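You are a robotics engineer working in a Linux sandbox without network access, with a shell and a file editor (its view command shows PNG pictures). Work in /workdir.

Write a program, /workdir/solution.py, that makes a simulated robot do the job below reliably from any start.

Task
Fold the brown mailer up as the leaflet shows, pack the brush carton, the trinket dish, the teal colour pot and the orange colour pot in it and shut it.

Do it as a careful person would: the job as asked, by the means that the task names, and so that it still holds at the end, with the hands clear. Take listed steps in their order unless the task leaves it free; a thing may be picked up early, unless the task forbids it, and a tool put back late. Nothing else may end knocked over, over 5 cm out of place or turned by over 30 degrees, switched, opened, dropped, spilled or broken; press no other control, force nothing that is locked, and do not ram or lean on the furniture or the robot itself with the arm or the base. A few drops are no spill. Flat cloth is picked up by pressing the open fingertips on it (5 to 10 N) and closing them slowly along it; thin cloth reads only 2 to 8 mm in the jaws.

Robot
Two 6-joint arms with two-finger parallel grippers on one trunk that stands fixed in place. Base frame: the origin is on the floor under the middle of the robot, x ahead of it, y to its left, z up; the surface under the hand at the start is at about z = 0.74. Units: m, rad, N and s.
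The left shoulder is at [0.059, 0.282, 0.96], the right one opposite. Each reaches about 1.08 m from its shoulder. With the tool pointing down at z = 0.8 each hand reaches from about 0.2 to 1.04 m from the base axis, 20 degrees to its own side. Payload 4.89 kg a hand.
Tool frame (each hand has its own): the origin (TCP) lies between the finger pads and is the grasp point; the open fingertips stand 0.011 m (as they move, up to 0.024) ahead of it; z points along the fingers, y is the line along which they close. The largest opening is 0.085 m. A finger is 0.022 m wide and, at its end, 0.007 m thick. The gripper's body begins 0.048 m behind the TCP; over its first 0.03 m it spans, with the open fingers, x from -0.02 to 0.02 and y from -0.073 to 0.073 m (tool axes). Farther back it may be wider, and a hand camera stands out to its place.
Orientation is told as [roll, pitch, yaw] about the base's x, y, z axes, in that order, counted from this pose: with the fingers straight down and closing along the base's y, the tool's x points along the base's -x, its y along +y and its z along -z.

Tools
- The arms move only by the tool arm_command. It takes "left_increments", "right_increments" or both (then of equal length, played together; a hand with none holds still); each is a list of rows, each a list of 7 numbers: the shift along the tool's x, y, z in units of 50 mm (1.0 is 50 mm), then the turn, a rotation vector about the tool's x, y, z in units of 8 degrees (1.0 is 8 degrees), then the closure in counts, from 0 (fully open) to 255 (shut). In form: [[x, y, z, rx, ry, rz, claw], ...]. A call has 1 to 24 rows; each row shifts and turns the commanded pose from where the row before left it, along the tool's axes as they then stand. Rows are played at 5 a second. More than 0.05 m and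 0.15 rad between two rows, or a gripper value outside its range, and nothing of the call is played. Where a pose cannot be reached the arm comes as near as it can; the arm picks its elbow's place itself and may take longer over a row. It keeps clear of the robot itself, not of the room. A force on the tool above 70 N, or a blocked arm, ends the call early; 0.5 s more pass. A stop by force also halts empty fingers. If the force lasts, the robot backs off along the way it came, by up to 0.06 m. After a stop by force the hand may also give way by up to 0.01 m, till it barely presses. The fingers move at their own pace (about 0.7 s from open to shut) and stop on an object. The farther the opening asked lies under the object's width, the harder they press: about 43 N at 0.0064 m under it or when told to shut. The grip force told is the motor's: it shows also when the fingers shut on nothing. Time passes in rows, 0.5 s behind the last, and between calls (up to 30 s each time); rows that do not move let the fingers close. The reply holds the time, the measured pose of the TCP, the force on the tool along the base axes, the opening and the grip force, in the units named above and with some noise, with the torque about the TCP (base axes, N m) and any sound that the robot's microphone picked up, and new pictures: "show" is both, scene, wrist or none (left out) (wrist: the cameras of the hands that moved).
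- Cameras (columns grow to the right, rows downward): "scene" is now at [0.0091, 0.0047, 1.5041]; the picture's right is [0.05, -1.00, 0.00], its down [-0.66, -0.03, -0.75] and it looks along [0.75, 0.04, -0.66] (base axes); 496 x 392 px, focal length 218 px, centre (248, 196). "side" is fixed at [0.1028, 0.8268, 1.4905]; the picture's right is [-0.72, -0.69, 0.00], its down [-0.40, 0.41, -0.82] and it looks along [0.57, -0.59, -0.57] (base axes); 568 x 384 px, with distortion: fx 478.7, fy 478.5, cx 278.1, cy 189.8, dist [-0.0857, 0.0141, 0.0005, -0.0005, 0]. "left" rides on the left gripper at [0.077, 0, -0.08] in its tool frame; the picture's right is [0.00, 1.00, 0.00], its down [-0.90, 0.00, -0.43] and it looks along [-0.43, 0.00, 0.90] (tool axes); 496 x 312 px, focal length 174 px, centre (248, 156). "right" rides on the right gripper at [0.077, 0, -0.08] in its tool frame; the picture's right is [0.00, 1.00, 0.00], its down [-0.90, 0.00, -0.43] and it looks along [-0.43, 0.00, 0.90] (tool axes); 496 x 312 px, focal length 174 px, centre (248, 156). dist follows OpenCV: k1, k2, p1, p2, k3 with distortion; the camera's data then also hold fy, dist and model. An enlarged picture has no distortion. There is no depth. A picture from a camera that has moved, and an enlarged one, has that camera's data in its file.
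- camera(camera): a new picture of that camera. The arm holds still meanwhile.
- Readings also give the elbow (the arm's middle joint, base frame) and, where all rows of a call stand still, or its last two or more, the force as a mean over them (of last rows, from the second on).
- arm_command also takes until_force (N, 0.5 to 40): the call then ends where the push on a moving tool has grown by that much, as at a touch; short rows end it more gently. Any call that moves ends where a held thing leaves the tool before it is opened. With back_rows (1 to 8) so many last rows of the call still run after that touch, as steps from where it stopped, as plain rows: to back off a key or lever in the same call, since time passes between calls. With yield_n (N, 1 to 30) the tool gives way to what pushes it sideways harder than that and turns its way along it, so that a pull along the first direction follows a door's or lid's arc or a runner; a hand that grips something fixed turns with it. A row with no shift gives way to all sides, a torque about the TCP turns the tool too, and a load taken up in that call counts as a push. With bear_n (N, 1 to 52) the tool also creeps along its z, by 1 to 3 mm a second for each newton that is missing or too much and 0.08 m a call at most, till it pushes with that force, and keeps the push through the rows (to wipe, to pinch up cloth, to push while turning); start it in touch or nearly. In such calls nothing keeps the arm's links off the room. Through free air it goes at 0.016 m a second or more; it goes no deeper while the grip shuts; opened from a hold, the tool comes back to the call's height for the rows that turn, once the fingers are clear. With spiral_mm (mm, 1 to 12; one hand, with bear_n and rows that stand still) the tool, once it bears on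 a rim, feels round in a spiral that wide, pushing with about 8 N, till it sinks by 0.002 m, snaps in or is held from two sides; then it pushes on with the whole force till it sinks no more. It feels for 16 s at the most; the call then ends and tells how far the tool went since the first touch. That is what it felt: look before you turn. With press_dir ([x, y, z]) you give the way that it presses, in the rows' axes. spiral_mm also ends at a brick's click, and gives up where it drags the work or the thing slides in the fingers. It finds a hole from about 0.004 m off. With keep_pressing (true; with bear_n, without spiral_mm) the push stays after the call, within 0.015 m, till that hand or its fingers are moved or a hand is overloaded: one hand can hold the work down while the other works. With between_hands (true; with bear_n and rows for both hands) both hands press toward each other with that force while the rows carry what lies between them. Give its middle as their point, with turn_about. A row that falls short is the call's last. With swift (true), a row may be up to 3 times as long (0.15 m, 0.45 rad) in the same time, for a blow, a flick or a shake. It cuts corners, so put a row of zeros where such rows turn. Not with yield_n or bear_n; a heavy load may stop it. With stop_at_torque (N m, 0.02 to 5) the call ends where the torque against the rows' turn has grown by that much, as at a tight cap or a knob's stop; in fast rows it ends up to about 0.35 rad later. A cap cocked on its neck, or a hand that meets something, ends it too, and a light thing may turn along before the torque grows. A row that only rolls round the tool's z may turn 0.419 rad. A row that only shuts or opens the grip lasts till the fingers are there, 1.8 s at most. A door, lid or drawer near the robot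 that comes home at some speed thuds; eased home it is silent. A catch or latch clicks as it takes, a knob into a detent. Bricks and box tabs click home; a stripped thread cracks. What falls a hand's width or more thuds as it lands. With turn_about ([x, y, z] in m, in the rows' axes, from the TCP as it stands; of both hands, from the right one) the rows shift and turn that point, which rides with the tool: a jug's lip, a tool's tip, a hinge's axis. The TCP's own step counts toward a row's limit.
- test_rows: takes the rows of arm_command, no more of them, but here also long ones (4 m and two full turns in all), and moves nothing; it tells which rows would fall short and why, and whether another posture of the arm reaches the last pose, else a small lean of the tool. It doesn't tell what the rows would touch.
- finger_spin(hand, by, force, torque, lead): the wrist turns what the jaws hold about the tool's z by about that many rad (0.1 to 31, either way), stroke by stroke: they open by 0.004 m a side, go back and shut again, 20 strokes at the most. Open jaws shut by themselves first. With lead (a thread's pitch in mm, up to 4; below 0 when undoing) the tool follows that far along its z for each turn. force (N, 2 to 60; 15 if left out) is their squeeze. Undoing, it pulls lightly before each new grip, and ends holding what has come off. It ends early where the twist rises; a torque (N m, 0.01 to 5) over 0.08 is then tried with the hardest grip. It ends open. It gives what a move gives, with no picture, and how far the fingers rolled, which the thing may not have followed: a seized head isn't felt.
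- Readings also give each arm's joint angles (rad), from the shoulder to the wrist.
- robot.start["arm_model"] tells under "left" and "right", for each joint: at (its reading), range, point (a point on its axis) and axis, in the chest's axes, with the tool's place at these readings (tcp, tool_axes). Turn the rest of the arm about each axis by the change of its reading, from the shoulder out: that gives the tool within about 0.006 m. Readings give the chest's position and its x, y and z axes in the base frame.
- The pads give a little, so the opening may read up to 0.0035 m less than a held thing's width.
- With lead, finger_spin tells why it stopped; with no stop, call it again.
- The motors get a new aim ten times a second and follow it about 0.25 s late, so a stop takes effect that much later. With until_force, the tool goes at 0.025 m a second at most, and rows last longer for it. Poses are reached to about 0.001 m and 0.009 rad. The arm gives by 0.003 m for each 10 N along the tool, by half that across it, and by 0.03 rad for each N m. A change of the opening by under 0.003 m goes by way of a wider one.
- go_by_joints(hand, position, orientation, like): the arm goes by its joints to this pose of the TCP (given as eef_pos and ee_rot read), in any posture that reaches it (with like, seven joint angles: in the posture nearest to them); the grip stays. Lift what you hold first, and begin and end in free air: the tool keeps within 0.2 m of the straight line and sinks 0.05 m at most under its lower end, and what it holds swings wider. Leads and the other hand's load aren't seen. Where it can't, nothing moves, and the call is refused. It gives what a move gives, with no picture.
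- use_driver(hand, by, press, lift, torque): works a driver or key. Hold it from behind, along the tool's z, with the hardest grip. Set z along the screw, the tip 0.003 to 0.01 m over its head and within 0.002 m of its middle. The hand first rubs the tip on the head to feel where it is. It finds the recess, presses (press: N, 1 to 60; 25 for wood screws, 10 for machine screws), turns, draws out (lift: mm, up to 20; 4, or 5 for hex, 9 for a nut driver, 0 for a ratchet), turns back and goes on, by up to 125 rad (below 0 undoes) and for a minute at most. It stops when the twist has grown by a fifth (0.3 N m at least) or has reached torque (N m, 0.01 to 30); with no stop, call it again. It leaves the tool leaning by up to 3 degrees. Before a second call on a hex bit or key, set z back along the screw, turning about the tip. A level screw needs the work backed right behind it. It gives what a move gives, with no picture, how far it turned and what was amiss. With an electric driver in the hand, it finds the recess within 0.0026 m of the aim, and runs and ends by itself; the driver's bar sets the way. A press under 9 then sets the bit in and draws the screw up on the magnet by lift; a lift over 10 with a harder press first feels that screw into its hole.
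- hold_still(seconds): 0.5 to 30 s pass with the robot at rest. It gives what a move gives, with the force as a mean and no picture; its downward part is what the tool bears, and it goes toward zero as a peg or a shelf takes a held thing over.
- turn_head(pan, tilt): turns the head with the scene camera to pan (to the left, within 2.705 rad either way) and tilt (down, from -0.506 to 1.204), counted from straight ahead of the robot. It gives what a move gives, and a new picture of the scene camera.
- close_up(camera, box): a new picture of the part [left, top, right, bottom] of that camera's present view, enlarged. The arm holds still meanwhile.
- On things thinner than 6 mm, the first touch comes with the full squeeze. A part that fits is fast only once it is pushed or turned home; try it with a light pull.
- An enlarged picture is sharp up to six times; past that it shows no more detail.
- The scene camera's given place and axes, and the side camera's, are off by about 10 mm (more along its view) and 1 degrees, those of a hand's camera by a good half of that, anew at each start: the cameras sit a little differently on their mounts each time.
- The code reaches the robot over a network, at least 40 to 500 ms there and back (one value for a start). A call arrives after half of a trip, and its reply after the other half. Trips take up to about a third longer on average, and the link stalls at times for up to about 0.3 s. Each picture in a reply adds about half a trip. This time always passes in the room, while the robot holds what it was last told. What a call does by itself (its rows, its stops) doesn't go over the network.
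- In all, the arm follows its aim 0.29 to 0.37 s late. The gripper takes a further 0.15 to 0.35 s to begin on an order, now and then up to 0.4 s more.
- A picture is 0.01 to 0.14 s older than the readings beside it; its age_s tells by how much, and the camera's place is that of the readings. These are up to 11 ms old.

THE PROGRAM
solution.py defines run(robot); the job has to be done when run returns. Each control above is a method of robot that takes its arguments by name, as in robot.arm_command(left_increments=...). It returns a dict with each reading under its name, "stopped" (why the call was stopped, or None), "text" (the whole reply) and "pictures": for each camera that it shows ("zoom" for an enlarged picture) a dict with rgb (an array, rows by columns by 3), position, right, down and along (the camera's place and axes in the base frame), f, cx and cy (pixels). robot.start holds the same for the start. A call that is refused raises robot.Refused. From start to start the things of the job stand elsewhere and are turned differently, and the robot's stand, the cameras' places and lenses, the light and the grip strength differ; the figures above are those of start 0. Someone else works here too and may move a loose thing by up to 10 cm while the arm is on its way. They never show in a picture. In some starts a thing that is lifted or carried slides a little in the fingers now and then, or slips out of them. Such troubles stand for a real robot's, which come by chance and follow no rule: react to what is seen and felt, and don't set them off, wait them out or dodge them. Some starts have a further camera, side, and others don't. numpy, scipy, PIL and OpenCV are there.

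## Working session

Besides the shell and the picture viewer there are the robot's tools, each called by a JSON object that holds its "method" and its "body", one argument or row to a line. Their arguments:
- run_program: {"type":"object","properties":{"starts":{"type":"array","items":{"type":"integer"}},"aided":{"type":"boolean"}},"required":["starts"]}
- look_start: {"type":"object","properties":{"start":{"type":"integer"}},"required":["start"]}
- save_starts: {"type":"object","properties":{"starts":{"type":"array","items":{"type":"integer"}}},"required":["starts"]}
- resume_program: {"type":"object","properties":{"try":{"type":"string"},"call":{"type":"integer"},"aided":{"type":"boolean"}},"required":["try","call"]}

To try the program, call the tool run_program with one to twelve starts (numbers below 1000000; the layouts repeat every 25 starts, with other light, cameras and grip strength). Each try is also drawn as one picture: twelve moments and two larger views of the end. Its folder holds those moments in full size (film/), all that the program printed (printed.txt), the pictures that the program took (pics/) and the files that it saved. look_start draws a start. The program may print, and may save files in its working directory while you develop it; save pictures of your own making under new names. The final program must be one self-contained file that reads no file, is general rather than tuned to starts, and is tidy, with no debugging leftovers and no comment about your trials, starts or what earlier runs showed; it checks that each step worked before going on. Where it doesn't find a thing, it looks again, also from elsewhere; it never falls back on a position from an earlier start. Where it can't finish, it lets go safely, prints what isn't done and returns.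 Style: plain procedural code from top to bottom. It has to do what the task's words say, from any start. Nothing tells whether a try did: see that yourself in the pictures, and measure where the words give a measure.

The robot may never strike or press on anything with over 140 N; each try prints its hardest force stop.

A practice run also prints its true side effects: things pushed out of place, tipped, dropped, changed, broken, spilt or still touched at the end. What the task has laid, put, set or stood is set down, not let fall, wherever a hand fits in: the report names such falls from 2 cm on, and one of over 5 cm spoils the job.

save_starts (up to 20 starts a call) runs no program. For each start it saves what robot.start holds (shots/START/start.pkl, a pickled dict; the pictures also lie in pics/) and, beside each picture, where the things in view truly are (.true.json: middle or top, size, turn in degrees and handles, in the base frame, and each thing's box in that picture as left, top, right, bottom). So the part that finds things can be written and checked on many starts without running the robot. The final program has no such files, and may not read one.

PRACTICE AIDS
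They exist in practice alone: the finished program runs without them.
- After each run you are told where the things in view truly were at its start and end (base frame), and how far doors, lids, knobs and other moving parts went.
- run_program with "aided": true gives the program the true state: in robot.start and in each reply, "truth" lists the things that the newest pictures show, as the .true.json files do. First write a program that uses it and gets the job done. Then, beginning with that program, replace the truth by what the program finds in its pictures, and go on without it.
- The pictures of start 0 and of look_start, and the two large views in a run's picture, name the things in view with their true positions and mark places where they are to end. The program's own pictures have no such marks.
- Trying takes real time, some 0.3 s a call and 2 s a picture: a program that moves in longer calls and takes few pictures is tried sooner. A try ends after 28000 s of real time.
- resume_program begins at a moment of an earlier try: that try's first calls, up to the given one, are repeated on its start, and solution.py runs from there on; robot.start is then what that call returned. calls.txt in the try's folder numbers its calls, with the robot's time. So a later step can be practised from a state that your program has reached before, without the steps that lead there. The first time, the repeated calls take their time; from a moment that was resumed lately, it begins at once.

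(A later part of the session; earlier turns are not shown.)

{"method": "run_program", "body": {
  "starts": [118,119,125,126,127,128,130,131,133,136]
}}

```text
start 118: the program ran to its end; ended at 450 s after 275 calls; force stops 0; side effects: none; picture: runs/079_start118/film.png
truly, at the start (base frame, m): brown mailer middle [0.725, 0.008, 0.741], turned -124.0 degrees; brush carton middle [0.687, 0.32, 0.749], turned 108.0 degrees; brown mailer inside top [0.728, 0.006, 0.742], turned -124.0 degrees; trinket dish middle [0.895, 0.329, 0.75], turned -39.0 degrees; colour pot middle [1.026, -0.113, 0.75], turned -74.0 degrees; colour pot middle [0.838, -0.338, 0.75], turned 119.0 degrees; brown mailer right inner wall middle [0.625, -0.137, 0.741], turned to 0.0 degrees (shut 90.0, open 0.0); pouring collar middle [0.69, -0.45, 0.746], turned -90.0 degrees; brown mailer right wall top middle [0.642, -0.113, 0.741], turned to -0.0 degrees (shut 90.0, open 0.0); brown mailer right back ear middle [0.728, -0.131, 0.741], turned to 0.0 degrees (shut 90.0, open 0.0); mould key middle [0.785, -0.423, 0.748], turned -90.0 degrees; brown mailer right outer wall middle [0.658, -0.089, 0.741], turned to -0.0 degrees (shut 90.0, open 0.0); brown mailer right lid wing middle [0.804, -0.171, 0.741], turned to 0.0 degrees (shut 90.0, open 0.0); plaster cup model middle [0.685, -0.545, 0.766], turned -90.0 degrees; mould key middle [0.84, -0.418, 0.748], turned -90.0 degrees; brown mailer right front ear middle [0.594, -0.039, 0.741], turned to -0.0 degrees (shut 90.0, open 0.0)
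truly, at the end (base frame, m): brown mailer middle [0.664, 0.004, 0.741], turned -88.0 degrees; brush carton middle [0.687, 0.32, 0.749], turned 108.0 degrees; brown mailer inside top [0.668, 0.004, 0.742], turned -88.0 degrees; trinket dish middle [0.895, 0.329, 0.75], turned -39.0 degrees; colour pot middle [0.977, -0.188, 0.75], turned -72.0 degrees; colour pot middle [0.838, -0.338, 0.75], turned 119.0 degrees; letter d block middle [0.68, 0.505, 0.76], turned 94.0 degrees; pouring collar middle [0.69, -0.45, 0.746], turned -90.0 degrees; plaster cup model middle [0.685, -0.545, 0.766], turned -90.0 degrees; letter e block middle [0.68, 0.555, 0.76], turned -93.0 degrees; letter a block middle [0.74, 0.505, 0.76], turned -85.0 degrees; letter m block middle [0.74, 0.555, 0.76], turned -92.0 degrees; foot ring middle [0.69, -0.63, 0.745], turned -90.0 degrees; type tray middle [0.71, 0.605, 0.745], turned -90.0 degrees; letter a block middle [0.68, 0.655, 0.76], turned -94.0 degrees; mould key middle [0.785, -0.423, 0.748], turned -90.0 degrees
truly, parts that move: brown mailer right inner wall turns from 90 (shut) to 0 (open) degrees: 0 at the start, 0 to 0 on the way, -0 at the end; brown mailer right wall top turns from 90 (shut) to 0 (open) degrees: -0 at the start, -0 to -0 on the way, -0 at the end; brown mailer right back ear turns from 90 (shut) to 0 (open) degrees: 0 at the start, 0 to 0.1 on the way, 0 at the end; brown mailer right outer wall turns from 90 (shut) to 0 (open) degrees: -0 at the start, -0 to 0.5 on the way, 0 at the end; brown mailer right lid wing turns from 90 (shut) to 0 (open) degrees: 0 at the start, -17.7 to 0.1 on the way, -6.6 at the end; brown mailer right front ear turns from 90 (shut) to 0 (open) degrees: -0 at the start, -59.3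 to -0 on the way, -32.2 at the end; brown mailer front wall turns from 90 (shut) to 0 (open) degrees: 0 at the start, 0 to 160.5 on the way, 96.1 at the end; brown mailer back wall turns from 90 (shut) to 0 (open) degrees: -0 at the start, -0.1 to 45.5 on the way, 22.9 at the end
fold_back_wall: the front and back walls do not stand upright
fold_back_wall: the front and back walls do not stand upright
fold_back_wall: the front and back walls do not stand upright
fold_back_wall: the front and back walls do not stand upright
Not done: fold back wall; fold ears right; fold ears left; fold side left; fold side right; pack teal pot; pack orange pot; pack brush carton; pack trinket dish; fold wing left; fold wing right; fold tuck flap; shut lid; press lid; step aside

start 119: the program ran to its end; ended at 939 s after 633 calls; force stops 0; side effects: none; picture: runs/079_start119/film.png
truly, at the start (base frame, m): brown mailer middle [0.732, -0.045, 0.741], turned -90.0 degrees; brush carton middle [0.922, 0.244, 0.749], turned -87.0 degrees; brown mailer inside top [0.736, -0.045, 0.742], turned -90.0 degrees; trinket dish middle [0.779, 0.26, 0.75], turned 127.0 degrees; colour pot middle [0.883, -0.267, 0.75], turned 8.0 degrees; colour pot middle [0.692, -0.326, 0.75], turned -62.0 degrees; brown mailer left front ear middle [0.65, 0.068, 0.741], turned to -0.0 degrees (shut 90.0, open 0.0); brown mailer right front ear middle [0.651, -0.158, 0.741], turned to -0.0 degrees (shut 90.0, open 0.0); brown mailer left inner wall middle [0.731, 0.131, 0.741], turned to 0.0 degrees (shut 90.0, open 0.0); brown mailer right inner wall middle [0.733, -0.221, 0.741], turned to 0.0 degrees (shut 90.0, open 0.0); brown mailer left wall top middle [0.731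, 0.102, 0.741], turned to 0.0 degrees (shut 90.0, open 0.0); brown mailer right wall top middle [0.733, -0.192, 0.741], turned to 0.0 degrees (shut 90.0, open 0.0); brown mailer right outer wall middle [0.733, -0.163, 0.741], turned to -0.0 degrees (shut 90.0, open 0.0); brown mailer left outer wall middle [0.732, 0.073, 0.741], turned to -0.0 degrees (shut 90.0, open 0.0); pouring collar middle [0.69, -0.45, 0.746], turned -90.0 degrees; brown mailer front wall middle [0.649, -0.045, 0.741], turned to 0.0 degrees (shut 90.0, open 0.0)
truly, at the end (base frame, m): brown mailer middle [0.678, -0.001, 0.741], turned -89.0 degrees; brush carton middle [0.712, 0.018, 0.751], turned -89.0 degrees; brown mailer inside top [0.682, -0.001, 0.742], turned -89.0 degrees; trinket dish middle [0.665, 0.018, 0.752], turned 127.0 degrees; colour pot middle [0.701, -0.048, 0.752], turned 8.0 degrees; colour pot middle [0.659, -0.05, 0.752], turned -62.0 degrees; letter d block middle [0.68, 0.505, 0.76], turned 94.0 degrees; pouring collar middle [0.69, -0.45, 0.746], turned -90.0 degrees; plaster cup model middle [0.685, -0.545, 0.766], turned -90.0 degrees; letter e block middle [0.68, 0.555, 0.76], turned -93.0 degrees; letter h block middle [0.68, 0.605, 0.76], turned -87.0 degrees; letter a block middle [0.74, 0.505, 0.76], turned -85.0 degrees; letter m block middle [0.74, 0.555, 0.76], turned -92.0 degrees; type tray middle [0.71, 0.605, 0.745], turned -90.0 degrees; letter a block middle [0.68, 0.655, 0.76], turned -94.0 degrees; foot ring middle [0.69, -0.63, 0.745], turned -90.0 degrees
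truly, parts that move: brown mailer left front ear turns from 90 (shut) to 0 (open) degrees: -0 at the start, -46.4 to 163.9 on the way, 89.5 at the end; brown mailer right front ear turns from 90 (shut) to 0 (open) degrees: -0 at the start, -46.4 to 164.3 on the way, 89.5 at the end; brown mailer left inner wall turns from 90 (shut) to 0 (open) degrees: 0 at the start, 0 to 104.7 on the way, 91.4 at the end; brown mailer right inner wall turns from 90 (shut) to 0 (open) degrees: 0 at the start, 0 to 105.8 on the way, 92 at the end; brown mailer left wall top turns from 90 (shut) to 0 (open) degrees: 0 at the start, 0 to 100.4 on the way, 87.8 at the end; brown mailer right wall top turns from 90 (shut) to 0 (open) degrees: 0 at the start, 0 to 100 on the way, 87.2 at the end; brown mailer right outer wall turns from 90 (shut) to 0 (open) degrees: -0 at the start, -0.1 to 90.7 on the way, 89.5 at the end; brown mailer left outer wall turns from 90 (shut) to 0 (open) degrees: -0 at the start, -0.2 to 91.7 on the way, 89.5 at the end
shut_lid: the tuck flap has not gone in
shut_lid: the tuck flap has not gone in
shut_lid: the tuck flap has not gone in
The mailer is folded, packed and shut.

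start 125: the program ran to its end; ended at 1040 s after 558 calls; force stops 0; side effects: none; picture: runs/079_start125/film.png
truly, at the start (base frame, m): brown mailer middle [0.752, 0.048, 0.741], turned -94.0 degrees; brush carton middle [0.725, 0.344, 0.749], turned -128.0 degrees; brown mailer inside top [0.756, 0.048, 0.742], turned -94.0 degrees; trinket dish middle [0.946, 0.316, 0.75], turned -110.0 degrees; colour pot middle [0.817, -0.344, 0.75], turned -179.0 degrees; colour pot middle [0.821, -0.221, 0.75], turned -159.0 degrees; brown mailer right inner wall middle [0.739, -0.128, 0.741], turned to 0.0 degrees (shut 90.0, open 0.0); brown mailer left front ear middle [0.679, 0.167, 0.741], turned to -0.0 degrees (shut 90.0, open 0.0); brown mailer right wall top middle [0.741, -0.099, 0.741], turned to 0.0 degrees (shut 90.0, open 0.0); brown mailer right front ear middle [0.662, -0.059, 0.741], turned to -0.0 degrees (shut 90.0, open 0.0); brown mailer left inner wall middle [0.764, 0.224, 0.741], turned to 0.0 degrees (shut 90.0, open 0.0); brown mailer left wall top middle [0.762, 0.195, 0.741], turned to 0.0 degrees (shut 90.0, open 0.0); brown mailer right outer wall middle [0.743, -0.07, 0.741], turned to 0.0 degrees (shut 90.0, open 0.0); brown mailer left outer wall middle [0.76, 0.166, 0.741], turned to -0.0 degrees (shut 90.0, open 0.0); brown mailer right back ear middle [0.825, -0.07, 0.741], turned to 0.0 degrees (shut 90.0, open 0.0); brown mailer front wall middle [0.669, 0.054, 0.741], turned to 0.0 degrees (shut 90.0, open 0.0)
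truly, at the end (base frame, m): brown mailer middle [0.666, 0.001, 0.741], turned -89.0 degrees; brush carton middle [0.701, 0.022, 0.751], turned 92.0 degrees; brown mailer inside top [0.67, 0.001, 0.742], turned -89.0 degrees; trinket dish middle [0.653, 0.018, 0.752], turned -108.0 degrees; colour pot middle [0.689, -0.049, 0.752], turned -177.0 degrees; colour pot middle [0.648, -0.049, 0.752], turned -158.0 degrees; letter d block middle [0.68, 0.505, 0.76], turned 94.0 degrees; pouring collar middle [0.69, -0.45, 0.746], turned -90.0 degrees; plaster cup model middle [0.685, -0.545, 0.766], turned -90.0 degrees; letter e block middle [0.68, 0.555, 0.76], turned -93.0 degrees; letter a block middle [0.74, 0.505, 0.76], turned -85.0 degrees; letter m block middle [0.74, 0.555, 0.76], turned -92.0 degrees; type tray middle [0.71, 0.605, 0.745], turned -90.0 degrees; letter a block middle [0.68, 0.655, 0.76], turned -94.0 degrees; foot ring middle [0.69, -0.63, 0.745], turned -90.0 degrees; mould key middle [0.785, -0.423, 0.748], turned -90.0 degrees
truly, parts that move: brown mailer right inner wall turns from 90 (shut) to 0 (open) degrees: 0 at the start, 0 to 94.6 on the way, 91.7 at the end; brown mailer left front ear turns from 90 (shut) to 0 (open) degrees: -0 at the start, -45.7 to 166 on the way, 89.5 at the end; brown mailer right wall top turns from 90 (shut) to 0 (open) degrees: 0 at the start, 0 to 101.4 on the way, 87.5 at the end; brown mailer right front ear turns from 90 (shut) to 0 (open) degrees: -0 at the start, -45.7 to 164 on the way, 89.5 at the end; brown mailer left inner wall turns from 90 (shut) to 0 (open) degrees: 0 at the start, 0 to 96.1 on the way, 90.5 at the end; brown mailer left wall top turns from 90 (shut) to 0 (open) degrees: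 0 at the start, 0 to 100.8 on the way, 88.7 at the end; brown mailer right outer wall turns from 90 (shut) to 0 (open) degrees: 0 at the start, 0 to 91.2 on the way, 89.5 at the end; brown mailer left outer wall turns from 90 (shut) to 0 (open) degrees: -0 at the start, -0.2 to 91.2 on the way, 89.5 at the end
The mailer is folded, packed and shut.

start 126: the program ran to its end; ended at 986 s after 646 calls; force stops 0; side effects: none; picture: runs/079_start126/film.png
truly, at the start (base frame, m): brown mailer middle [0.758, -0.063, 0.741], turned -76.0 degrees; brush carton middle [0.841, 0.243, 0.749], turned 179.0 degrees; brown mailer inside top [0.761, -0.062, 0.742], turned -76.0 degrees; trinket dish middle [0.878, 0.331, 0.75], turned 77.0 degrees; colour pot middle [0.698, -0.293, 0.75], turned -100.0 degrees; colour pot middle [0.974, -0.205, 0.75], turned 141.0 degrees; brown mailer right front ear middle [0.706, -0.192, 0.741], turned to -0.0 degrees (shut 90.0, open 0.0); brown mailer front wall middle [0.677, -0.083, 0.741], turned to 0.0 degrees (shut 90.0, open 0.0); brown mailer right outer wall middle [0.786, -0.177, 0.741], turned to -0.0 degrees (shut 90.0, open 0.0); brown mailer right wall top middle [0.793, -0.206, 0.741], turned to 0.0 degrees (shut 90.0, open 0.0); brown mailer right inner wall middle [0.8, -0.234, 0.741], turned to 0.0 degrees (shut 90.0, open 0.0); brown mailer left inner wall middle [0.715, 0.108, 0.741], turned to 0.0 degrees (shut 90.0, open 0.0); pouring collar middle [0.69, -0.45, 0.746], turned -90.0 degrees; brown mailer left front ear middle [0.651, 0.027, 0.741], turned to -0.0 degrees (shut 90.0, open 0.0); brown mailer left wall top middle [0.722, 0.08, 0.741], turned to 0.0 degrees (shut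 90.0, open 0.0); brown mailer left outer wall middle [0.729, 0.052, 0.741], turned to -0.0 degrees (shut 90.0, open 0.0)
truly, at the end (base frame, m): brown mailer middle [0.662, 0.003, 0.741], turned -88.0 degrees; brush carton middle [0.697, 0.023, 0.751], turned 90.0 degrees; brown mailer inside top [0.666, 0.003, 0.742], turned -88.0 degrees; trinket dish middle [0.649, 0.019, 0.752], turned 77.0 degrees; colour pot middle [0.686, -0.045, 0.752], turned -100.0 degrees; colour pot middle [0.643, -0.05, 0.752], turned 141.0 degrees; letter d block middle [0.68, 0.505, 0.76], turned 94.0 degrees; pouring collar middle [0.69, -0.45, 0.746], turned -90.0 degrees; plaster cup model middle [0.685, -0.545, 0.766], turned -90.0 degrees; letter e block middle [0.68, 0.555, 0.76], turned -93.0 degrees; letter h block middle [0.68, 0.605, 0.76], turned -87.0 degrees; letter a block middle [0.74, 0.505, 0.76], turned -85.0 degrees; letter m block middle [0.74, 0.555, 0.76], turned -92.0 degrees; type tray middle [0.71, 0.605, 0.745], turned -90.0 degrees; letter a block middle [0.68, 0.655, 0.76], turned -94.0 degrees; foot ring middle [0.69, -0.63, 0.745], turned -90.0 degrees
truly, parts that move: brown mailer right front ear turns from 90 (shut) to 0 (open) degrees: -0 at the start, -48.3 to 164.9 on the way, 89.5 at the end; brown mailer front wall turns from 90 (shut) to 0 (open) degrees: 0 at the start, 0 to 157.7 on the way, 86 at the end; brown mailer right outer wall turns from 90 (shut) to 0 (open) degrees: -0 at the start, -0.1 to 91.1 on the way, 89.5 at the end; brown mailer right wall top turns from 90 (shut) to 0 (open) degrees: 0 at the start, 0 to 101.5 on the way, 89.5 at the end; brown mailer right inner wall turns from 90 (shut) to 0 (open) degrees: 0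 at the start, 0 to 96.1 on the way, 89.7 at the end; brown mailer left inner wall turns from 90 (shut) to 0 (open) degrees: 0 at the start, 0 to 106.4 on the way, 90.2 at the end; brown mailer left front ear turns from 90 (shut) to 0 (open) degrees: -0 at the start, -48.3 to 166.1 on the way, 89.5 at the end; brown mailer left wall top turns from 90 (shut) to 0 (open) degrees: 0 at the start, 0 to 99.9 on the way, 89 at the end
pack: what the hand held has slipped out
press_lid: the lid does not stay shut
press_lid: the lid does not stay shut
press_lid: the lid does not stay shut
press_lid: the lid does not stay shut
Not done: press lid; step aside

start 127: the program ran to its end; ended at 906 s after 577 calls; force stops 0; side effects: none; picture: runs/079_start127/film.png
truly, at the start (base frame, m): brown mailer middle [0.772, -0.011, 0.741], turned -91.0 degrees; brush carton middle [0.738, 0.332, 0.749], turned 83.0 degrees; brown mailer inside top [0.776, -0.011, 0.742], turned -91.0 degrees; trinket dish middle [0.951, 0.301, 0.75], turned 9.0 degrees; colour pot middle [0.649, -0.205, 0.75], turned 171.0 degrees; colour pot middle [1.017, -0.181, 0.75], turned 29.0 degrees; brown mailer right inner wall middle [0.768, -0.187, 0.741], turned to 0.0 degrees (shut 90.0, open 0.0); brown mailer right wall top middle [0.769, -0.158, 0.741], turned to 0.0 degrees (shut 90.0, open 0.0); mould key middle [0.785, -0.423, 0.748], turned -90.0 degrees; pouring collar middle [0.69, -0.45, 0.746], turned -90.0 degrees; brown mailer right front ear middle [0.688, -0.122, 0.741], turned to -0.0 degrees (shut 90.0, open 0.0); brown mailer right outer wall middle [0.769, -0.129, 0.741], turned to -0.0 degrees (shut 90.0, open 0.0); mould key middle [0.84,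 -0.418, 0.748], turned -90.0 degrees; brown mailer right back ear middle [0.851, -0.126, 0.741], turned to 0.0 degrees (shut 90.0, open 0.0); mould key middle [0.895, -0.424, 0.748], turned -90.0 degrees; plaster cup model middle [0.685, -0.545, 0.766], turned -90.0 degrees
truly, at the end (base frame, m): brown mailer middle [0.662, 0.003, 0.741], turned -89.0 degrees; brush carton middle [0.696, 0.025, 0.751], turned -89.0 degrees; brown mailer inside top [0.666, 0.003, 0.742], turned -89.0 degrees; trinket dish middle [0.647, 0.02, 0.752], turned 9.0 degrees; colour pot middle [0.682, -0.048, 0.752], turned 171.0 degrees; colour pot middle [0.64, -0.048, 0.752], turned 29.0 degrees; letter d block middle [0.68, 0.505, 0.76], turned 94.0 degrees; pouring collar middle [0.69, -0.45, 0.746], turned -90.0 degrees; plaster cup model middle [0.685, -0.545, 0.766], turned -90.0 degrees; letter e block middle [0.68, 0.555, 0.76], turned -93.0 degrees; letter a block middle [0.74, 0.505, 0.76], turned -85.0 degrees; letter m block middle [0.74, 0.555, 0.76], turned -92.0 degrees; foot ring middle [0.69, -0.63, 0.745], turned -90.0 degrees; type tray middle [0.71, 0.605, 0.745], turned -90.0 degrees; letter a block middle [0.68, 0.655, 0.76], turned -94.0 degrees; mould key middle [0.785, -0.423, 0.748], turned -90.0 degrees
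truly, parts that move: brown mailer right inner wall turns from 90 (shut) to 0 (open) degrees: 0 at the start, 0 to 105.6 on the way, 90.8 at the end; brown mailer right wall top turns from 90 (shut) to 0 (open) degrees: 0 at the start, 0 to 99.7 on the way, 88.4 at the end; brown mailer right front ear turns from 90 (shut) to 0 (open) degrees: -0 at the start, -48.8 to 165.6 on the way, 89.5 at the end; brown mailer right outer wall turns from 90 (shut) to 0 (open) degrees: -0 at the start, -0.2 to 90.9 on the way, 89.5 at the end; brown mailer right back ear turns from 90 (shut) to 0 (open) degrees: 0 at the start, -37.9 to 162.9 on the way, 89.5 at the end; brown mailer front wall turns from 90 (shut) to 0 (open) degrees: 0 at the start, 0 to 157.9 on the way, 86 at the end; brown mailer back wall turns from 90 (shut) to 0 (open) degrees: -0 at the start, -0.1 to 154.9 on the way, 87.5 at the end; brown mailer left outer wall turns from 90 (shut) to 0 (open) degrees: -0 at the start, -0.2 to 91.7 on the way, 89.5 at the end
The mailer is folded, packed and shut.

start 128: the program ran to its end; ended at 998 s after 683 calls; force stops 0; side effects: none; picture: runs/079_start128/film.png
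truly, at the start (base frame, m): brown mailer middle [0.86, -0.097, 0.741], turned 88.0 degrees; brush carton middle [0.963, 0.17, 0.749], turned 20.0 degrees; brown mailer inside top [0.856, -0.097, 0.742], turned 88.0 degrees; trinket dish middle [0.889, 0.25, 0.75], turned -95.0 degrees; colour pot middle [1.023, -0.339, 0.75], turned -57.0 degrees; colour pot middle [0.831, -0.351, 0.75], turned 15.0 degrees; brown mailer right lid wing middle [0.697, 0.012, 0.741], turned to 0.0 degrees (shut 90.0, open 0.0); brown mailer left lid wing middle [0.69, -0.193, 0.741], turned to 0.0 degrees (shut 90.0, open 0.0); brown mailer right back ear middle [0.783, 0.019, 0.741], turned to 0.0 degrees (shut 90.0, open 0.0); brown mailer right inner wall middle [0.867, 0.079, 0.741], turned to 0.0 degrees (shut 90.0, open 0.0); brown mailer right wall top middle [0.865, 0.051, 0.741], turned to 0.0 degrees (shut 90.0, open 0.0); brown mailer left back ear middle [0.775, -0.207, 0.741], turned to 0.0 degrees (shut 90.0, open 0.0); letter d block middle [0.73, 0.405, 0.76], turned 94.0 degrees; brown mailer right outer wall middle [0.864, 0.021, 0.741], turned to -0.0 degrees (shut 90.0, open 0.0); brown mailer tuck flap middle [0.617, -0.088, 0.741], turned to -0.0 degrees (shut 90.0, open 0.0); brass thumb nut middle [0.88, 0.315, 0.746], turned -90.0 degrees
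truly, at the end (base frame, m): brown mailer middle [0.71, -0.04, 0.741], turned -89.0 degrees; brush carton middle [0.742, -0.016, 0.751], turned -88.0 degrees; brown mailer inside top [0.714, -0.04, 0.742], turned -89.0 degrees; trinket dish middle [0.696, -0.022, 0.752], turned -48.0 degrees; colour pot middle [0.733, -0.088, 0.752], turned -54.0 degrees; colour pot middle [0.69, -0.089, 0.752], turned 18.0 degrees; letter d block middle [0.73, 0.405, 0.76], turned 94.0 degrees; letter e block middle [0.73, 0.455, 0.76], turned -93.0 degrees; letter h block middle [0.73, 0.505, 0.76], turned -87.0 degrees; letter a block middle [0.73, 0.555, 0.76], turned -94.0 degrees; pouring collar middle [0.74, -0.55, 0.746], turned -90.0 degrees; type tray middle [0.76, 0.505, 0.745], turned -90.0 degrees; letter m block middle [0.79, 0.455, 0.76], turned -92.0 degrees; letter a block middle [0.79, 0.405, 0.76], turned -85.0 degrees; letter k block middle [0.79, 0.505, 0.76], turned -86.0 degrees; letter d block middle [0.79, 0.555, 0.76], turned 87.0 degrees
truly, parts that move: brown mailer right lid wing turns from 90 (shut) to 0 (open) degrees: 0 at the start, 0 to 167.1 on the way, 95.7 at the end; brown mailer left lid wing turns from 90 (shut) to 0 (open) degrees: 0 at the start, -0.2 to 164.6 on the way, 94.3 at the end; brown mailer right back ear turns from 90 (shut) to 0 (open) degrees: 0 at the start, -41.3 to 153.7 on the way, 89.5 at the end; brown mailer right inner wall turns from 90 (shut) to 0 (open) degrees: 0 at the start, 0 to 94.8 on the way, 92.2 at the end; brown mailer right wall top turns from 90 (shut) to 0 (open) degrees: 0 at the start, 0 to 101.9 on the way, 87.1 at the end; brown mailer left back ear turns from 90 (shut) to 0 (open) degrees: 0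 at the start, -41.3 to 161.8 on the way, 89.5 at the end; brown mailer right outer wall turns from 90 (shut) to 0 (open) degrees: -0 at the start, -0.1 to 90.8 on the way, 89.5 at the end; brown mailer tuck flap turns from 90 (shut) to 0 (open) degrees: -0 at the start, -0 to 104.7 on the way, 86.3 at the end
fold_side: the tabs of the left wall have not clicked in
fold_side: the left wall has not closed over the ears
The mailer is folded, packed and shut.

start 130: the program ran to its end; ended at 946 s after 593 calls; force stops 0; side effects: none; picture: runs/079_start130/film.png
truly, at the start (base frame, m): brown mailer middle [0.848, 0.089, 0.741], turned 115.0 degrees; brush carton middle [0.695, 0.354, 0.749], turned -12.0 degrees; brown mailer inside top [0.844, 0.087, 0.742], turned 115.0 degrees; trinket dish middle [0.662, 0.243, 0.75], turned -170.0 degrees; colour pot middle [0.9, -0.224, 0.75], turned -86.0 degrees; colour pot middle [0.767, -0.315, 0.75], turned 83.0 degrees; brown mailer right back ear middle [0.726, 0.157, 0.741], turned to 0.0 degrees (shut 90.0, open 0.0); brown mailer right lid wing middle [0.653, 0.111, 0.741], turned to 0.0 degrees (shut 90.0, open 0.0); brown mailer right inner wall middle [0.773, 0.248, 0.741], turned to 0.0 degrees (shut 90.0, open 0.0); brown mailer right wall top middle [0.785, 0.222, 0.741], turned to 0.0 degrees (shut 90.0, open 0.0); brown mailer right outer wall middle [0.797, 0.196, 0.741], turned to -0.0 degrees (shut 90.0, open 0.0); pouring collar middle [0.69, -0.45, 0.746], turned -90.0 degrees; mould key middle [0.785, -0.423, 0.748], turned -90.0 degrees; brown mailer lid middle [0.698, 0.019, 0.741], turned to -0.0 degrees (shut 90.0, open 0.0); brown mailer back wall middle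 [0.773, 0.054, 0.741], turned to -0.0 degrees (shut 90.0, open 0.0); brown mailer right front ear middle [0.873, 0.226, 0.741], turned to -0.0 degrees (shut 90.0, open 0.0)
truly, at the end (base frame, m): brown mailer middle [0.665, -0.001, 0.741], turned -89.0 degrees; brush carton middle [0.7, 0.021, 0.751], turned -89.0 degrees; brown mailer inside top [0.669, -0.001, 0.742], turned -89.0 degrees; trinket dish middle [0.652, 0.017, 0.752], turned -169.0 degrees; colour pot middle [0.687, -0.05, 0.752], turned -84.0 degrees; colour pot middle [0.646, -0.049, 0.752], turned 84.0 degrees; letter d block middle [0.68, 0.505, 0.76], turned 94.0 degrees; pouring collar middle [0.69, -0.45, 0.746], turned -90.0 degrees; plaster cup model middle [0.685, -0.545, 0.766], turned -90.0 degrees; letter e block middle [0.68, 0.555, 0.76], turned -93.0 degrees; letter h block middle [0.68, 0.605, 0.76], turned -87.0 degrees; letter a block middle [0.74, 0.505, 0.76], turned -85.0 degrees; letter m block middle [0.74, 0.555, 0.76], turned -92.0 degrees; foot ring middle [0.69, -0.63, 0.745], turned -90.0 degrees; type tray middle [0.71, 0.605, 0.745], turned -90.0 degrees; letter a block middle [0.68, 0.655, 0.76], turned -94.0 degrees
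truly, parts that move: brown mailer right back ear turns from 90 (shut) to 0 (open) degrees: 0 at the start, -41.6 to 166.4 on the way, 89.5 at the end; brown mailer right lid wing turns from 90 (shut) to 0 (open) degrees: 0 at the start, -0.4 to 170.9 on the way, 99.4 at the end; brown mailer right inner wall turns from 90 (shut) to 0 (open) degrees: 0 at the start, 0 to 93.6 on the way, 91.6 at the end; brown mailer right wall top turns from 90 (shut) to 0 (open) degrees: 0 at the start, 0 to 100.8 on the way, 87.6 at the end; brown mailer right outer wall turns from 90 (shut) to 0 (open) degrees: -0 at the start, -0.1 to 90.9 on the way, 89.5 at the end; brown mailer lid turns from 90 (shut) to 0 (open) degrees: -0 at the start, -8.2 to 89.5 on the way, 89.5 at the end; brown mailer back wall turns from 90 (shut) to 0 (open) degrees: -0 at the start, -0.1 to 155.7 on the way, 91.4 at the end; brown mailer right front ear turns from 90 (shut) to 0 (open) degrees: -0 at the start, -49.7 to 163.7 on the way, 89.5 at the end
The mailer is folded, packed and shut.

start 131: the program ran to its end; ended at 956 s after 628 calls; force stops 1, the hardest at 70 N; side effects: none; picture: runs/079_start131/film.png
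truly, at the start (base frame, m): brown mailer middle [0.814, -0.205, 0.741], turned 14.0 degrees; brush carton middle [0.745, 0.205, 0.749], turned 147.0 degrees; brown mailer inside top [0.813, -0.201, 0.742], turned 14.0 degrees; trinket dish middle [0.987, 0.155, 0.75], turned -74.0 degrees; colour pot middle [0.956, -0.345, 0.75], turned 148.0 degrees; colour pot middle [0.767, -0.437, 0.75], turned -58.0 degrees; letter d block middle [0.73, 0.405, 0.76], turned 94.0 degrees; brown mailer left inner wall middle [0.643, -0.247, 0.741], turned to -0.0 degrees (shut 90.0, open 0.0); brown mailer tuck flap middle [0.756, 0.032, 0.741], turned to -0.0 degrees (shut 90.0, open 0.0); letter a block middle [0.79, 0.405, 0.76], turned -85.0 degrees; brown mailer left wall top middle [0.671, -0.24, 0.741], turned to -0.0 degrees (shut 90.0, open 0.0); brass thumb nut middle [0.88, 0.315, 0.746], turned -90.0 degrees; brown mailer left front ear middle [0.724, -0.311, 0.741], turned to -0.0 degrees (shut 90.0, open 0.0); letter e block middle [0.73, 0.455, 0.76], turned -93.0 degrees; brown mailer left outer wall middle [0.699, -0.233, 0.741], turned to -0.0 degrees (shut 90.0, open 0.0); letter m block middle [0.79, 0.455, 0.76], turned -92.0 degrees
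truly, at the end (base frame, m): brown mailer middle [0.713, -0.038, 0.741], turned -88.0 degrees; brush carton middle [0.744, -0.018, 0.751], turned 91.0 degrees; brown mailer inside top [0.717, -0.038, 0.742], turned -88.0 degrees; trinket dish middle [0.7, -0.02, 0.752], turned -72.0 degrees; colour pot middle [0.737, -0.087, 0.752], turned 149.0 degrees; colour pot middle [0.695, -0.089, 0.752], turned -56.0 degrees; letter e block middle [0.73, 0.455, 0.76], turned -93.0 degrees; letter d block middle [0.73, 0.405, 0.76], turned 94.0 degrees; letter h block middle [0.73, 0.505, 0.76], turned -87.0 degrees; letter a block middle [0.73, 0.555, 0.76], turned -94.0 degrees; pouring collar middle [0.74, -0.55, 0.746], turned -90.0 degrees; type tray middle [0.76, 0.505, 0.745], turned -90.0 degrees; letter m block middle [0.79, 0.455, 0.76], turned -92.0 degrees; letter a block middle [0.79, 0.405, 0.76], turned -85.0 degrees; letter k block middle [0.79, 0.505, 0.76], turned -86.0 degrees; plaster cup model middle [0.735, -0.645, 0.766], turned -90.0 degrees
truly, parts that move: brown mailer left inner wall turns from 90 (shut) to 0 (open) degrees: -0 at the start, -0 to 106.3 on the way, 90.6 at the end; brown mailer tuck flap turns from 90 (shut) to 0 (open) degrees: -0 at the start, -0 to 104.4 on the way, 86.1 at the end; brown mailer left wall top turns from 90 (shut) to 0 (open) degrees: -0 at the start, -0 to 102.1 on the way, 88.7 at the end; brown mailer left front ear turns from 90 (shut) to 0 (open) degrees: -0 at the start, -48.7 to 167.6 on the way, 89.5 at the end; brown mailer left outer wall turns from 90 (shut) to 0 (open) degrees: -0 at the start, -0.2 to 91.5 on the way, 89.5 at the end; brown mailer back wall turns from 90 (shut) to 0 (open) degrees: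 -0 at the start, -0 to 155.4 on the way, 87.2 at the end; brown mailer left back ear turns from 90 (shut) to 0 (open) degrees: 0 at the start, -40.3 to 164 on the way, 89.5 at the end; brown mailer lid turns from 90 (shut) to 0 (open) degrees: -0 at the start, -8.8 to 92.7 on the way, 92.7 at the end
raise_front_wall: stopped in row 12 (left hand): the force on the tool passed its limit at 70 N (the readings are from after the stop); the commanded pose is now the measured one
The mailer is folded, packed and shut.

start 133: the program ran to its end; ended at 808 s after 555 calls; force stops 0; side effects: none; picture: runs/079_start133/film.png
truly, at the start (base frame, m): brown mailer middle [0.753, 0.037, 0.741], turned -68.0 degrees; brush carton middle [0.693, 0.293, 0.749], turned -168.0 degrees; brown mailer inside top [0.756, 0.038, 0.742], turned -68.0 degrees; trinket dish middle [0.867, 0.286, 0.75], turned 145.0 degrees; colour pot middle [0.718, -0.226, 0.75], turned 85.0 degrees; colour pot middle [0.91, -0.166, 0.75], turned -49.0 degrees; brown mailer left inner wall middle [0.686, 0.2, 0.741], turned to 0.0 degrees (shut 90.0, open 0.0); brown mailer left wall top middle [0.697, 0.173, 0.741], turned to 0.0 degrees (shut 90.0, open 0.0); brown mailer left back ear middle [0.785, 0.172, 0.741], turned to 0.0 degrees (shut 90.0, open 0.0); brown mailer left outer wall middle [0.708, 0.146, 0.741], turned to -0.0 degrees (shut 90.0, open 0.0); brass thumb nut middle [0.83, 0.415, 0.746], turned -90.0 degrees; brown mailer left lid wing middle [0.868, 0.195, 0.741], turned to 0.0 degrees (shut 90.0, open 0.0); brown mailer right front ear middle [0.72, -0.099, 0.741], turned to -0.0 degrees (shut 90.0, open 0.0); letter a block middle [0.74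, 0.505, 0.76], turned -85.0 degrees; brown mailer left front ear middle [0.634, 0.11, 0.741], turned to -0.0 degrees (shut 90.0, open 0.0); letter d block middle [0.68, 0.505, 0.76], turned 94.0 degrees
truly, at the end (base frame, m): brown mailer middle [0.666, -0.001, 0.741], turned -89.0 degrees; brush carton middle [0.699, 0.021, 0.751], turned 92.0 degrees; brown mailer inside top [0.67, -0.001, 0.742], turned -89.0 degrees; trinket dish middle [0.654, 0.017, 0.752], turned 147.0 degrees; colour pot middle [0.689, -0.049, 0.752], turned 85.0 degrees; colour pot middle [0.645, -0.051, 0.752], turned -45.0 degrees; letter d block middle [0.68, 0.505, 0.76], turned 94.0 degrees; pouring collar middle [0.69, -0.45, 0.746], turned -90.0 degrees; plaster cup model middle [0.685, -0.545, 0.766], turned -90.0 degrees; letter e block middle [0.68, 0.555, 0.76], turned -93.0 degrees; letter h block middle [0.68, 0.605, 0.76], turned -87.0 degrees; letter a block middle [0.74, 0.505, 0.76], turned -85.0 degrees; letter m block middle [0.74, 0.555, 0.76], turned -92.0 degrees; type tray middle [0.71, 0.605, 0.745], turned -90.0 degrees; letter a block middle [0.68, 0.655, 0.76], turned -94.0 degrees; foot ring middle [0.69, -0.63, 0.745], turned -90.0 degrees
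truly, parts that move: brown mailer left inner wall turns from 90 (shut) to 0 (open) degrees: 0 at the start, 0 to 106.8 on the way, 90.8 at the end; brown mailer left wall top turns from 90 (shut) to 0 (open) degrees: 0 at the start, 0 to 98.3 on the way, 88.5 at the end; brown mailer left back ear turns from 90 (shut) to 0 (open) degrees: 0 at the start, -37.4 to 163.8 on the way, 89.5 at the end; brown mailer left outer wall turns from 90 (shut) to 0 (open) degrees: -0 at the start, -0.2 to 92 on the way, 89.5 at the end; brown mailer left lid wing turns from 90 (shut) to 0 (open) degrees: 0 at the start, 0 to 163.2 on the way, 93.3 at the end; brown mailer right front ear turns from 90 (shut) to 0 (open) degrees: -0 at the start, -47.8 to 165.1 on the way, 89.5 at the end; brown mailer left front ear turns from 90 (shut) to 0 (open) degrees: -0 at the start, -47.8 to 166.8 on the way, 89.5 at the end; brown mailer front wall turns from 90 (shut) to 0 (open) degrees: 0 at the start, 0 to 157.6 on the way, 86 at the end
The mailer is folded, packed and shut.

start 136: the program ran to its end; ended at 1105 s after 617 calls; force stops 0; side effects: none; picture: runs/079_start136/film.png
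truly, at the start (base frame, m): brown mailer middle [0.8, 0.022, 0.741], turned 144.0 degrees; brush carton middle [0.977, 0.278, 0.749], turned -171.0 degrees; brown mailer inside top [0.797, 0.018, 0.742], turned 144.0 degrees; trinket dish middle [0.871, 0.229, 0.75], turned -143.0 degrees; colour pot middle [0.865, -0.386, 0.75], turned 134.0 degrees; colour pot middle [0.893, -0.287, 0.75], turned -119.0 degrees; letter d block middle [0.73, 0.455, 0.76], turned 94.0 degrees; brown mailer right inner wall middle [0.657, 0.125, 0.741], turned to 0.0 degrees (shut 90.0, open 0.0); brown mailer tuck flap middle [0.657, -0.175, 0.741], turned to -0.0 degrees (shut 90.0, open 0.0); brown mailer right wall top middle [0.681, 0.108, 0.741], turned to -0.0 degrees (shut 90.0, open 0.0); pouring collar middle [0.74, -0.5, 0.746], turned -90.0 degrees; brown mailer right front ear middle [0.756, 0.154, 0.741], turned to -0.0 degrees (shut 90.0, open 0.0); letter e block middle [0.73, 0.505, 0.76], turned -93.0 degrees; letter a block middle [0.79, 0.455, 0.76], turned -85.0 degrees; brown mailer left lid wing middle [0.785, -0.174, 0.741], turned to 0.0 degrees (shut 90.0, open 0.0); brown mailer right outer wall middle [0.704, 0.091, 0.741], turned to -0.0 degrees (shut 90.0, open 0.0)
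truly, at the end (base frame, m): brown mailer middle [0.716, -0.031, 0.741], turned -89.0 degrees; brush carton middle [0.747, -0.01, 0.751], turned 91.0 degrees; brown mailer inside top [0.72, -0.031, 0.742], turned -89.0 degrees; trinket dish middle [0.702, -0.013, 0.752], turned -143.0 degrees; colour pot middle [0.737, -0.079, 0.752], turned 137.0 degrees; colour pot middle [0.697, -0.08, 0.752], turned -115.0 degrees; letter d block middle [0.73, 0.455, 0.76], turned 94.0 degrees; letter e block middle [0.73, 0.505, 0.76], turned -93.0 degrees; pouring collar middle [0.74, -0.5, 0.746], turned -90.0 degrees; letter h block middle [0.73, 0.555, 0.76], turned -87.0 degrees; plaster cup model middle [0.735, -0.595, 0.766], turned -90.0 degrees; letter a block middle [0.79, 0.455, 0.76], turned -85.0 degrees; letter m block middle [0.79, 0.505, 0.76], turned -92.0 degrees; type tray middle [0.76, 0.555, 0.745], turned -90.0 degrees; letter k block middle [0.79, 0.555, 0.76], turned -86.0 degrees; mould key middle [0.835, -0.473, 0.748], turned -90.0 degrees
truly, parts that move: brown mailer right inner wall turns from 90 (shut) to 0 (open) degrees: 0 at the start, 0 to 94.7 on the way, 92 at the end; brown mailer tuck flap turns from 90 (shut) to 0 (open) degrees: -0 at the start, -0 to 103.4 on the way, 88.4 at the end; brown mailer right wall top turns from 90 (shut) to 0 (open) degrees: -0 at the start, -0 to 97.3 on the way, 87.2 at the end; brown mailer right front ear turns from 90 (shut) to 0 (open) degrees: -0 at the start, -46.6 to 162.9 on the way, 89.5 at the end; brown mailer left lid wing turns from 90 (shut) to 0 (open) degrees: 0 at the start, 0 to 163.2 on the way, 94.1 at the end; brown mailer right outer wall turns from 90 (shut) to 0 (open) degrees: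 -0 at the start, -0.1 to 91.4 on the way, 89.5 at the end; brown mailer back wall turns from 90 (shut) to 0 (open) degrees: -0 at the start, -0.2 to 155.4 on the way, 89.3 at the end; brown mailer lid turns from 90 (shut) to 0 (open) degrees: -0 at the start, -7.8 to 90.6 on the way, 90.6 at the end
The mailer is folded, packed and shut.
```

View /workdir/runs/079_start118/film.png

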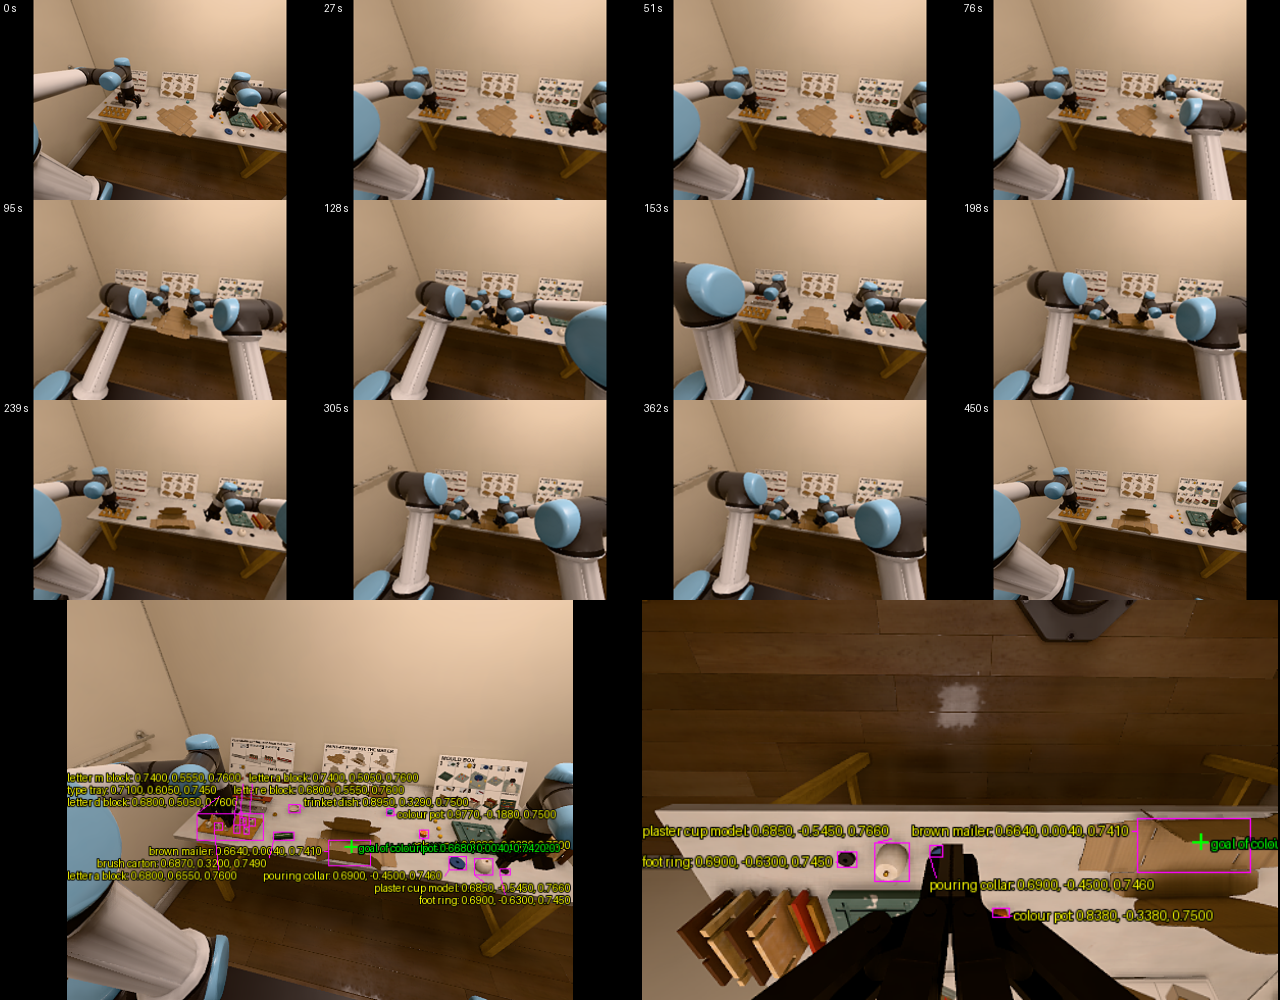

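View /workdir/runs/079_start126/film.png

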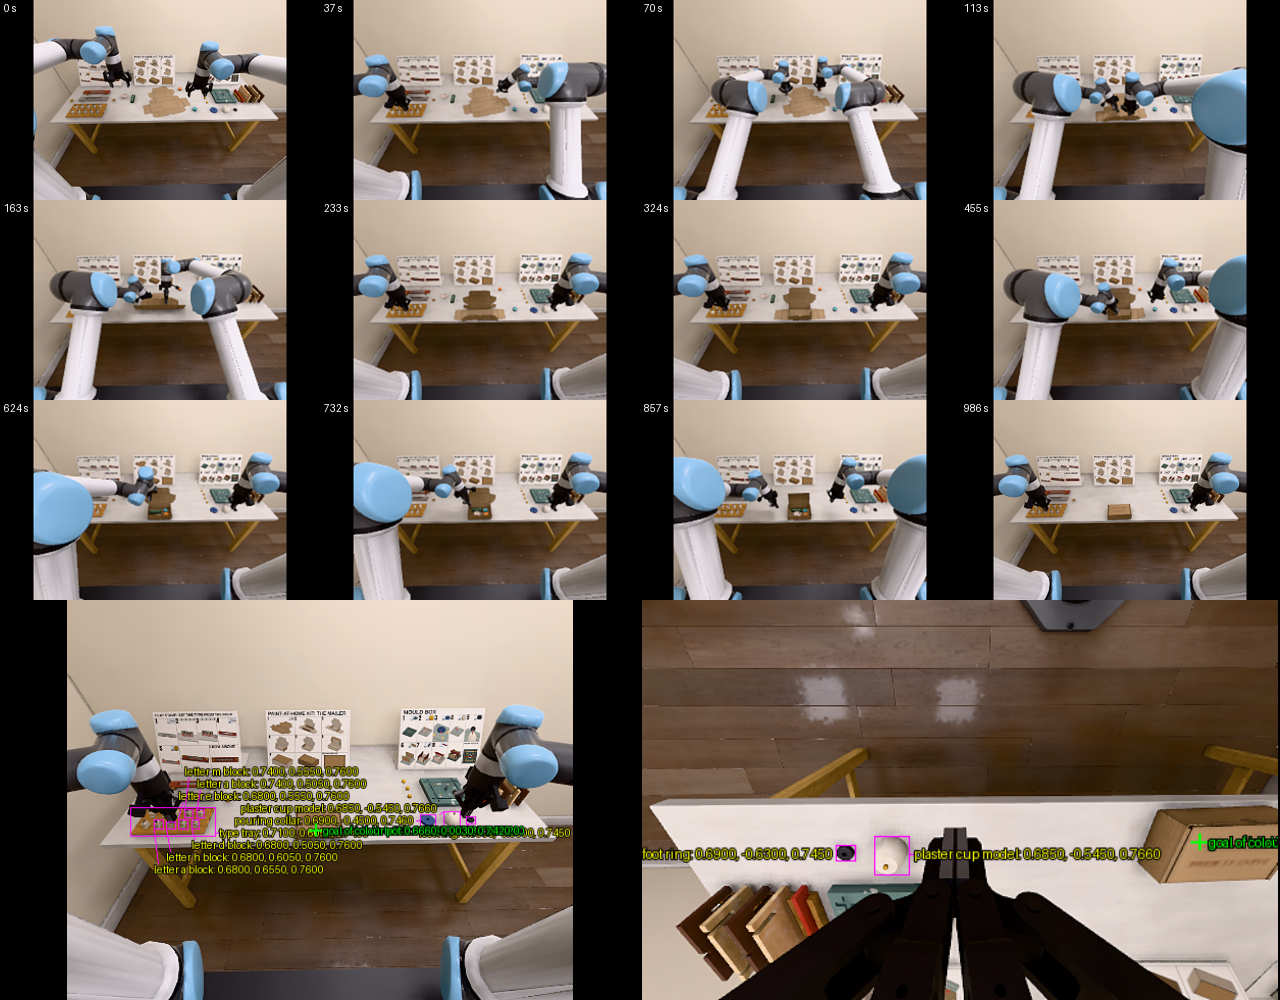

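```bash
cd /workdir && cp -r dev dev_bak_079; cat dev/mont.py; ls runs/079_start118/pics/*.png | sed 's/.*\///' | tr '\n' ' ' | tail -c 1500; echo; sed -n '95,175p' runs/079_start118/calls.txt | awk '{printf "%s:%s:%s ",$1,$2,substr($4,1,3)}'
```

```text
import sys,glob,cv2,numpy as np,os
# usage: mont.py run cols scale pattern...
run=sorted(glob.glob(f'/workdir/runs/{sys.argv[1]}*'))[-1] if sys.argv[1]!='last' else sorted(glob.glob('/workdir/runs/*'))[-1]
cols=int(sys.argv[2]); sc=float(sys.argv[3]); fs=[]
for p in sys.argv[4:]: fs+=sorted(glob.glob(f'{run}/pics/{p}*.png') or glob.glob(f'{run}/{p}*.png'))
ims=[]
for f in fs:
    im=cv2.imread(f); im=cv2.resize(im,None,fx=sc,fy=sc,interpolation=cv2.INTER_AREA if sc<1 else cv2.INTER_CUBIC)
    cv2.putText(im,os.path.basename(f)[:-4],(3,14),0,0.5,(0,0,255),1); ims.append(im)
H=max(i.shape[0] for i in ims); W=max(i.shape[1] for i in ims)
ims=[cv2.copyMakeBorder(i,0,H-i.shape[0],0,W-i.shape[1],0) for i in ims]
while len(ims)%cols: ims.append(ims[0]*0)
cv2.imwrite('/workdir/view/m.png',np.vstack([np.hstack(ims[i:i+cols]) for i in range(0,len(ims),cols)]))
print(run,len(fs))
012_left.png 016_left.png 019_left.png 024_right.png 028_right.png 032_right.png 035_right.png 038_zoom.png 039_left.png 040_right.png 042_zoom.png 043_zoom.png 044_zoom.png 045_zoom.png 046_left.png 047_right.png 048_zoom.png 049_zoom.png 050_zoom.png 053_zoom.png 054_zoom.png 055_zoom.png 056_zoom.png 057_left.png 058_right.png 062_right.png 074_zoom.png 075_zoom.png 076_zoom.png 077_zoom.png 079_left.png 080_right.png 085_zoom.png 086_left.png 087_right.png 095_zoom.png 096_left.png 097_right.png 100_zoom.png 101_zoom.png 102_zoom.png 103_zoom.png 104_left.png 105_right.png 108_zoom.png 109_left.png 110_right.png 122_zoom.png 123_left.png 124_right.png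 127_zoom.png 128_zoom.png 129_zoom.png 130_zoom.png 131_left.png 132_right.png 134_zoom.png 135_left.png 136_right.png 145_zoom.png 146_left.png 147_right.png 149_zoom.png 150_left.png 151_right.png 157_zoom.png 158_left.png 159_right.png 174_zoom.png 175_left.png 176_right.png 192_zoom.png 193_left.png 194_right.png 200_zoom.png 201_zoom.png 202_zoom.png 203_zoom.png 204_left.png 205_right.png 207_zoom.png 208_left.png 209_right.png 217_zoom.png 218_left.png 219_right.png 238_zoom.png 239_left.png 240_right.png 245_zoom.png 246_zoom.png 247_zoom.png 248_zoom.png 250_left.png 251_right.png 253_zoom.png 254_left.png 255_right.png 273_zoom.png 274_left.png 275_right.png 281_zoom.png 282_zoom.png 283_zoom.png 284_zoom.png 285_left.png 286_right.png 288_zoom.png 289_left.png 290_right.png 308_zoom.png 309_left.png 310_right.png 
95:112.0:arm 96:113.6:arm 97:116.0:arm 98:121.6:arm 99:122.4:arm 100:126.0:hol 101:128.0:arm 102:129.2:arm 103:133.3:arm 104:133.3:clo 105:133.4:cam 106:133.5:cam 107:135.8:arm 108:135.9:clo 109:136.0:clo 110:136.1:clo 111:137.2:clo 112:137.3:cam 113:137.4:cam 114:141.2:arm 115:141.2:clo 116:141.3:cam 117:141.4:cam 118:143.3:arm 119:144.8:arm 120:146.0:arm 121:147.3:arm 122:149.7:arm 123:153.0:arm 124:153.0:clo 125:153.1:cam 126:153.2:cam 127:156.5:arm 128:156.5:clo 129:156.6:cam 130:156.7:cam 131:158.6:arm 132:160.0:arm 133:160.9:arm 134:164.3:arm 135:164.3:clo 136:164.4:cam 137:164.5:cam 138:165.8:arm 139:167.7:arm 140:170.1:arm 141:171.7:hol 142:173.3:arm 143:174.7:arm 144:177.2:arm 145:178.3:arm 146:179.9:arm 147:183.3:arm 148:184.6:arm 149:187.7:arm 150:187.8:clo 151:187.8:cam 152:187.9:cam 153:190.8:arm 154:192.0:arm 155:197.5:arm 156:198.5:arm 157:207.1:hol 158:212.1:arm 159:214.5:arm 160:217.8:arm 161:226.4:hol 162:228.6:arm 163:230.7:arm 164:235.0:arm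 165:235.0:clo 166:235.1:cam 167:235.2:cam 168:236.9:hol 169:238.9:arm 170:240.9:arm 171:241.8:arm 172:241.8:clo 173:241.9:clo 174:242.0:clo 175:243.2:clo 
```

```bash
cd /workdir && python3 dev/mont.py 079_start118 3 0.62 174_zoom 175_left 176_right 192_zoom 193_left 194_right 238_zoom 239_left 240_right && cp view/m.png view/a.png; ls runs/079_start126/pics/*.png | sed 's/.*\///' | tail -32 | tr '\n' ' '; ls runs/079_start118/film; ls runs/079_start118/pics | grep -c side
```

```text
/workdir/runs/079_start118 9
615_left.png 616_right.png 619_zoom.png 620_left.png 621_right.png 642_zoom.png 643_left.png 644_right.png 647_zoom.png 648_left.png 649_right.png 654_zoom.png 655_left.png 656_right.png 661_zoom.png 662_left.png 663_right.png 668_zoom.png 669_left.png 670_right.png 675_zoom.png 676_left.png 677_right.png 683_zoom.png 684_left.png 685_right.png 690_zoom.png 691_left.png 692_right.png 697_zoom.png 698_left.png 699_right.png 00_0s.png
01_27s.png
02_51s.png
03_76s.png
04_95s.png
05_128s.png
06_153s.png
07_198s.png
08_239s.png
09_305s.png
10_362s.png
11_450s.png
2
```

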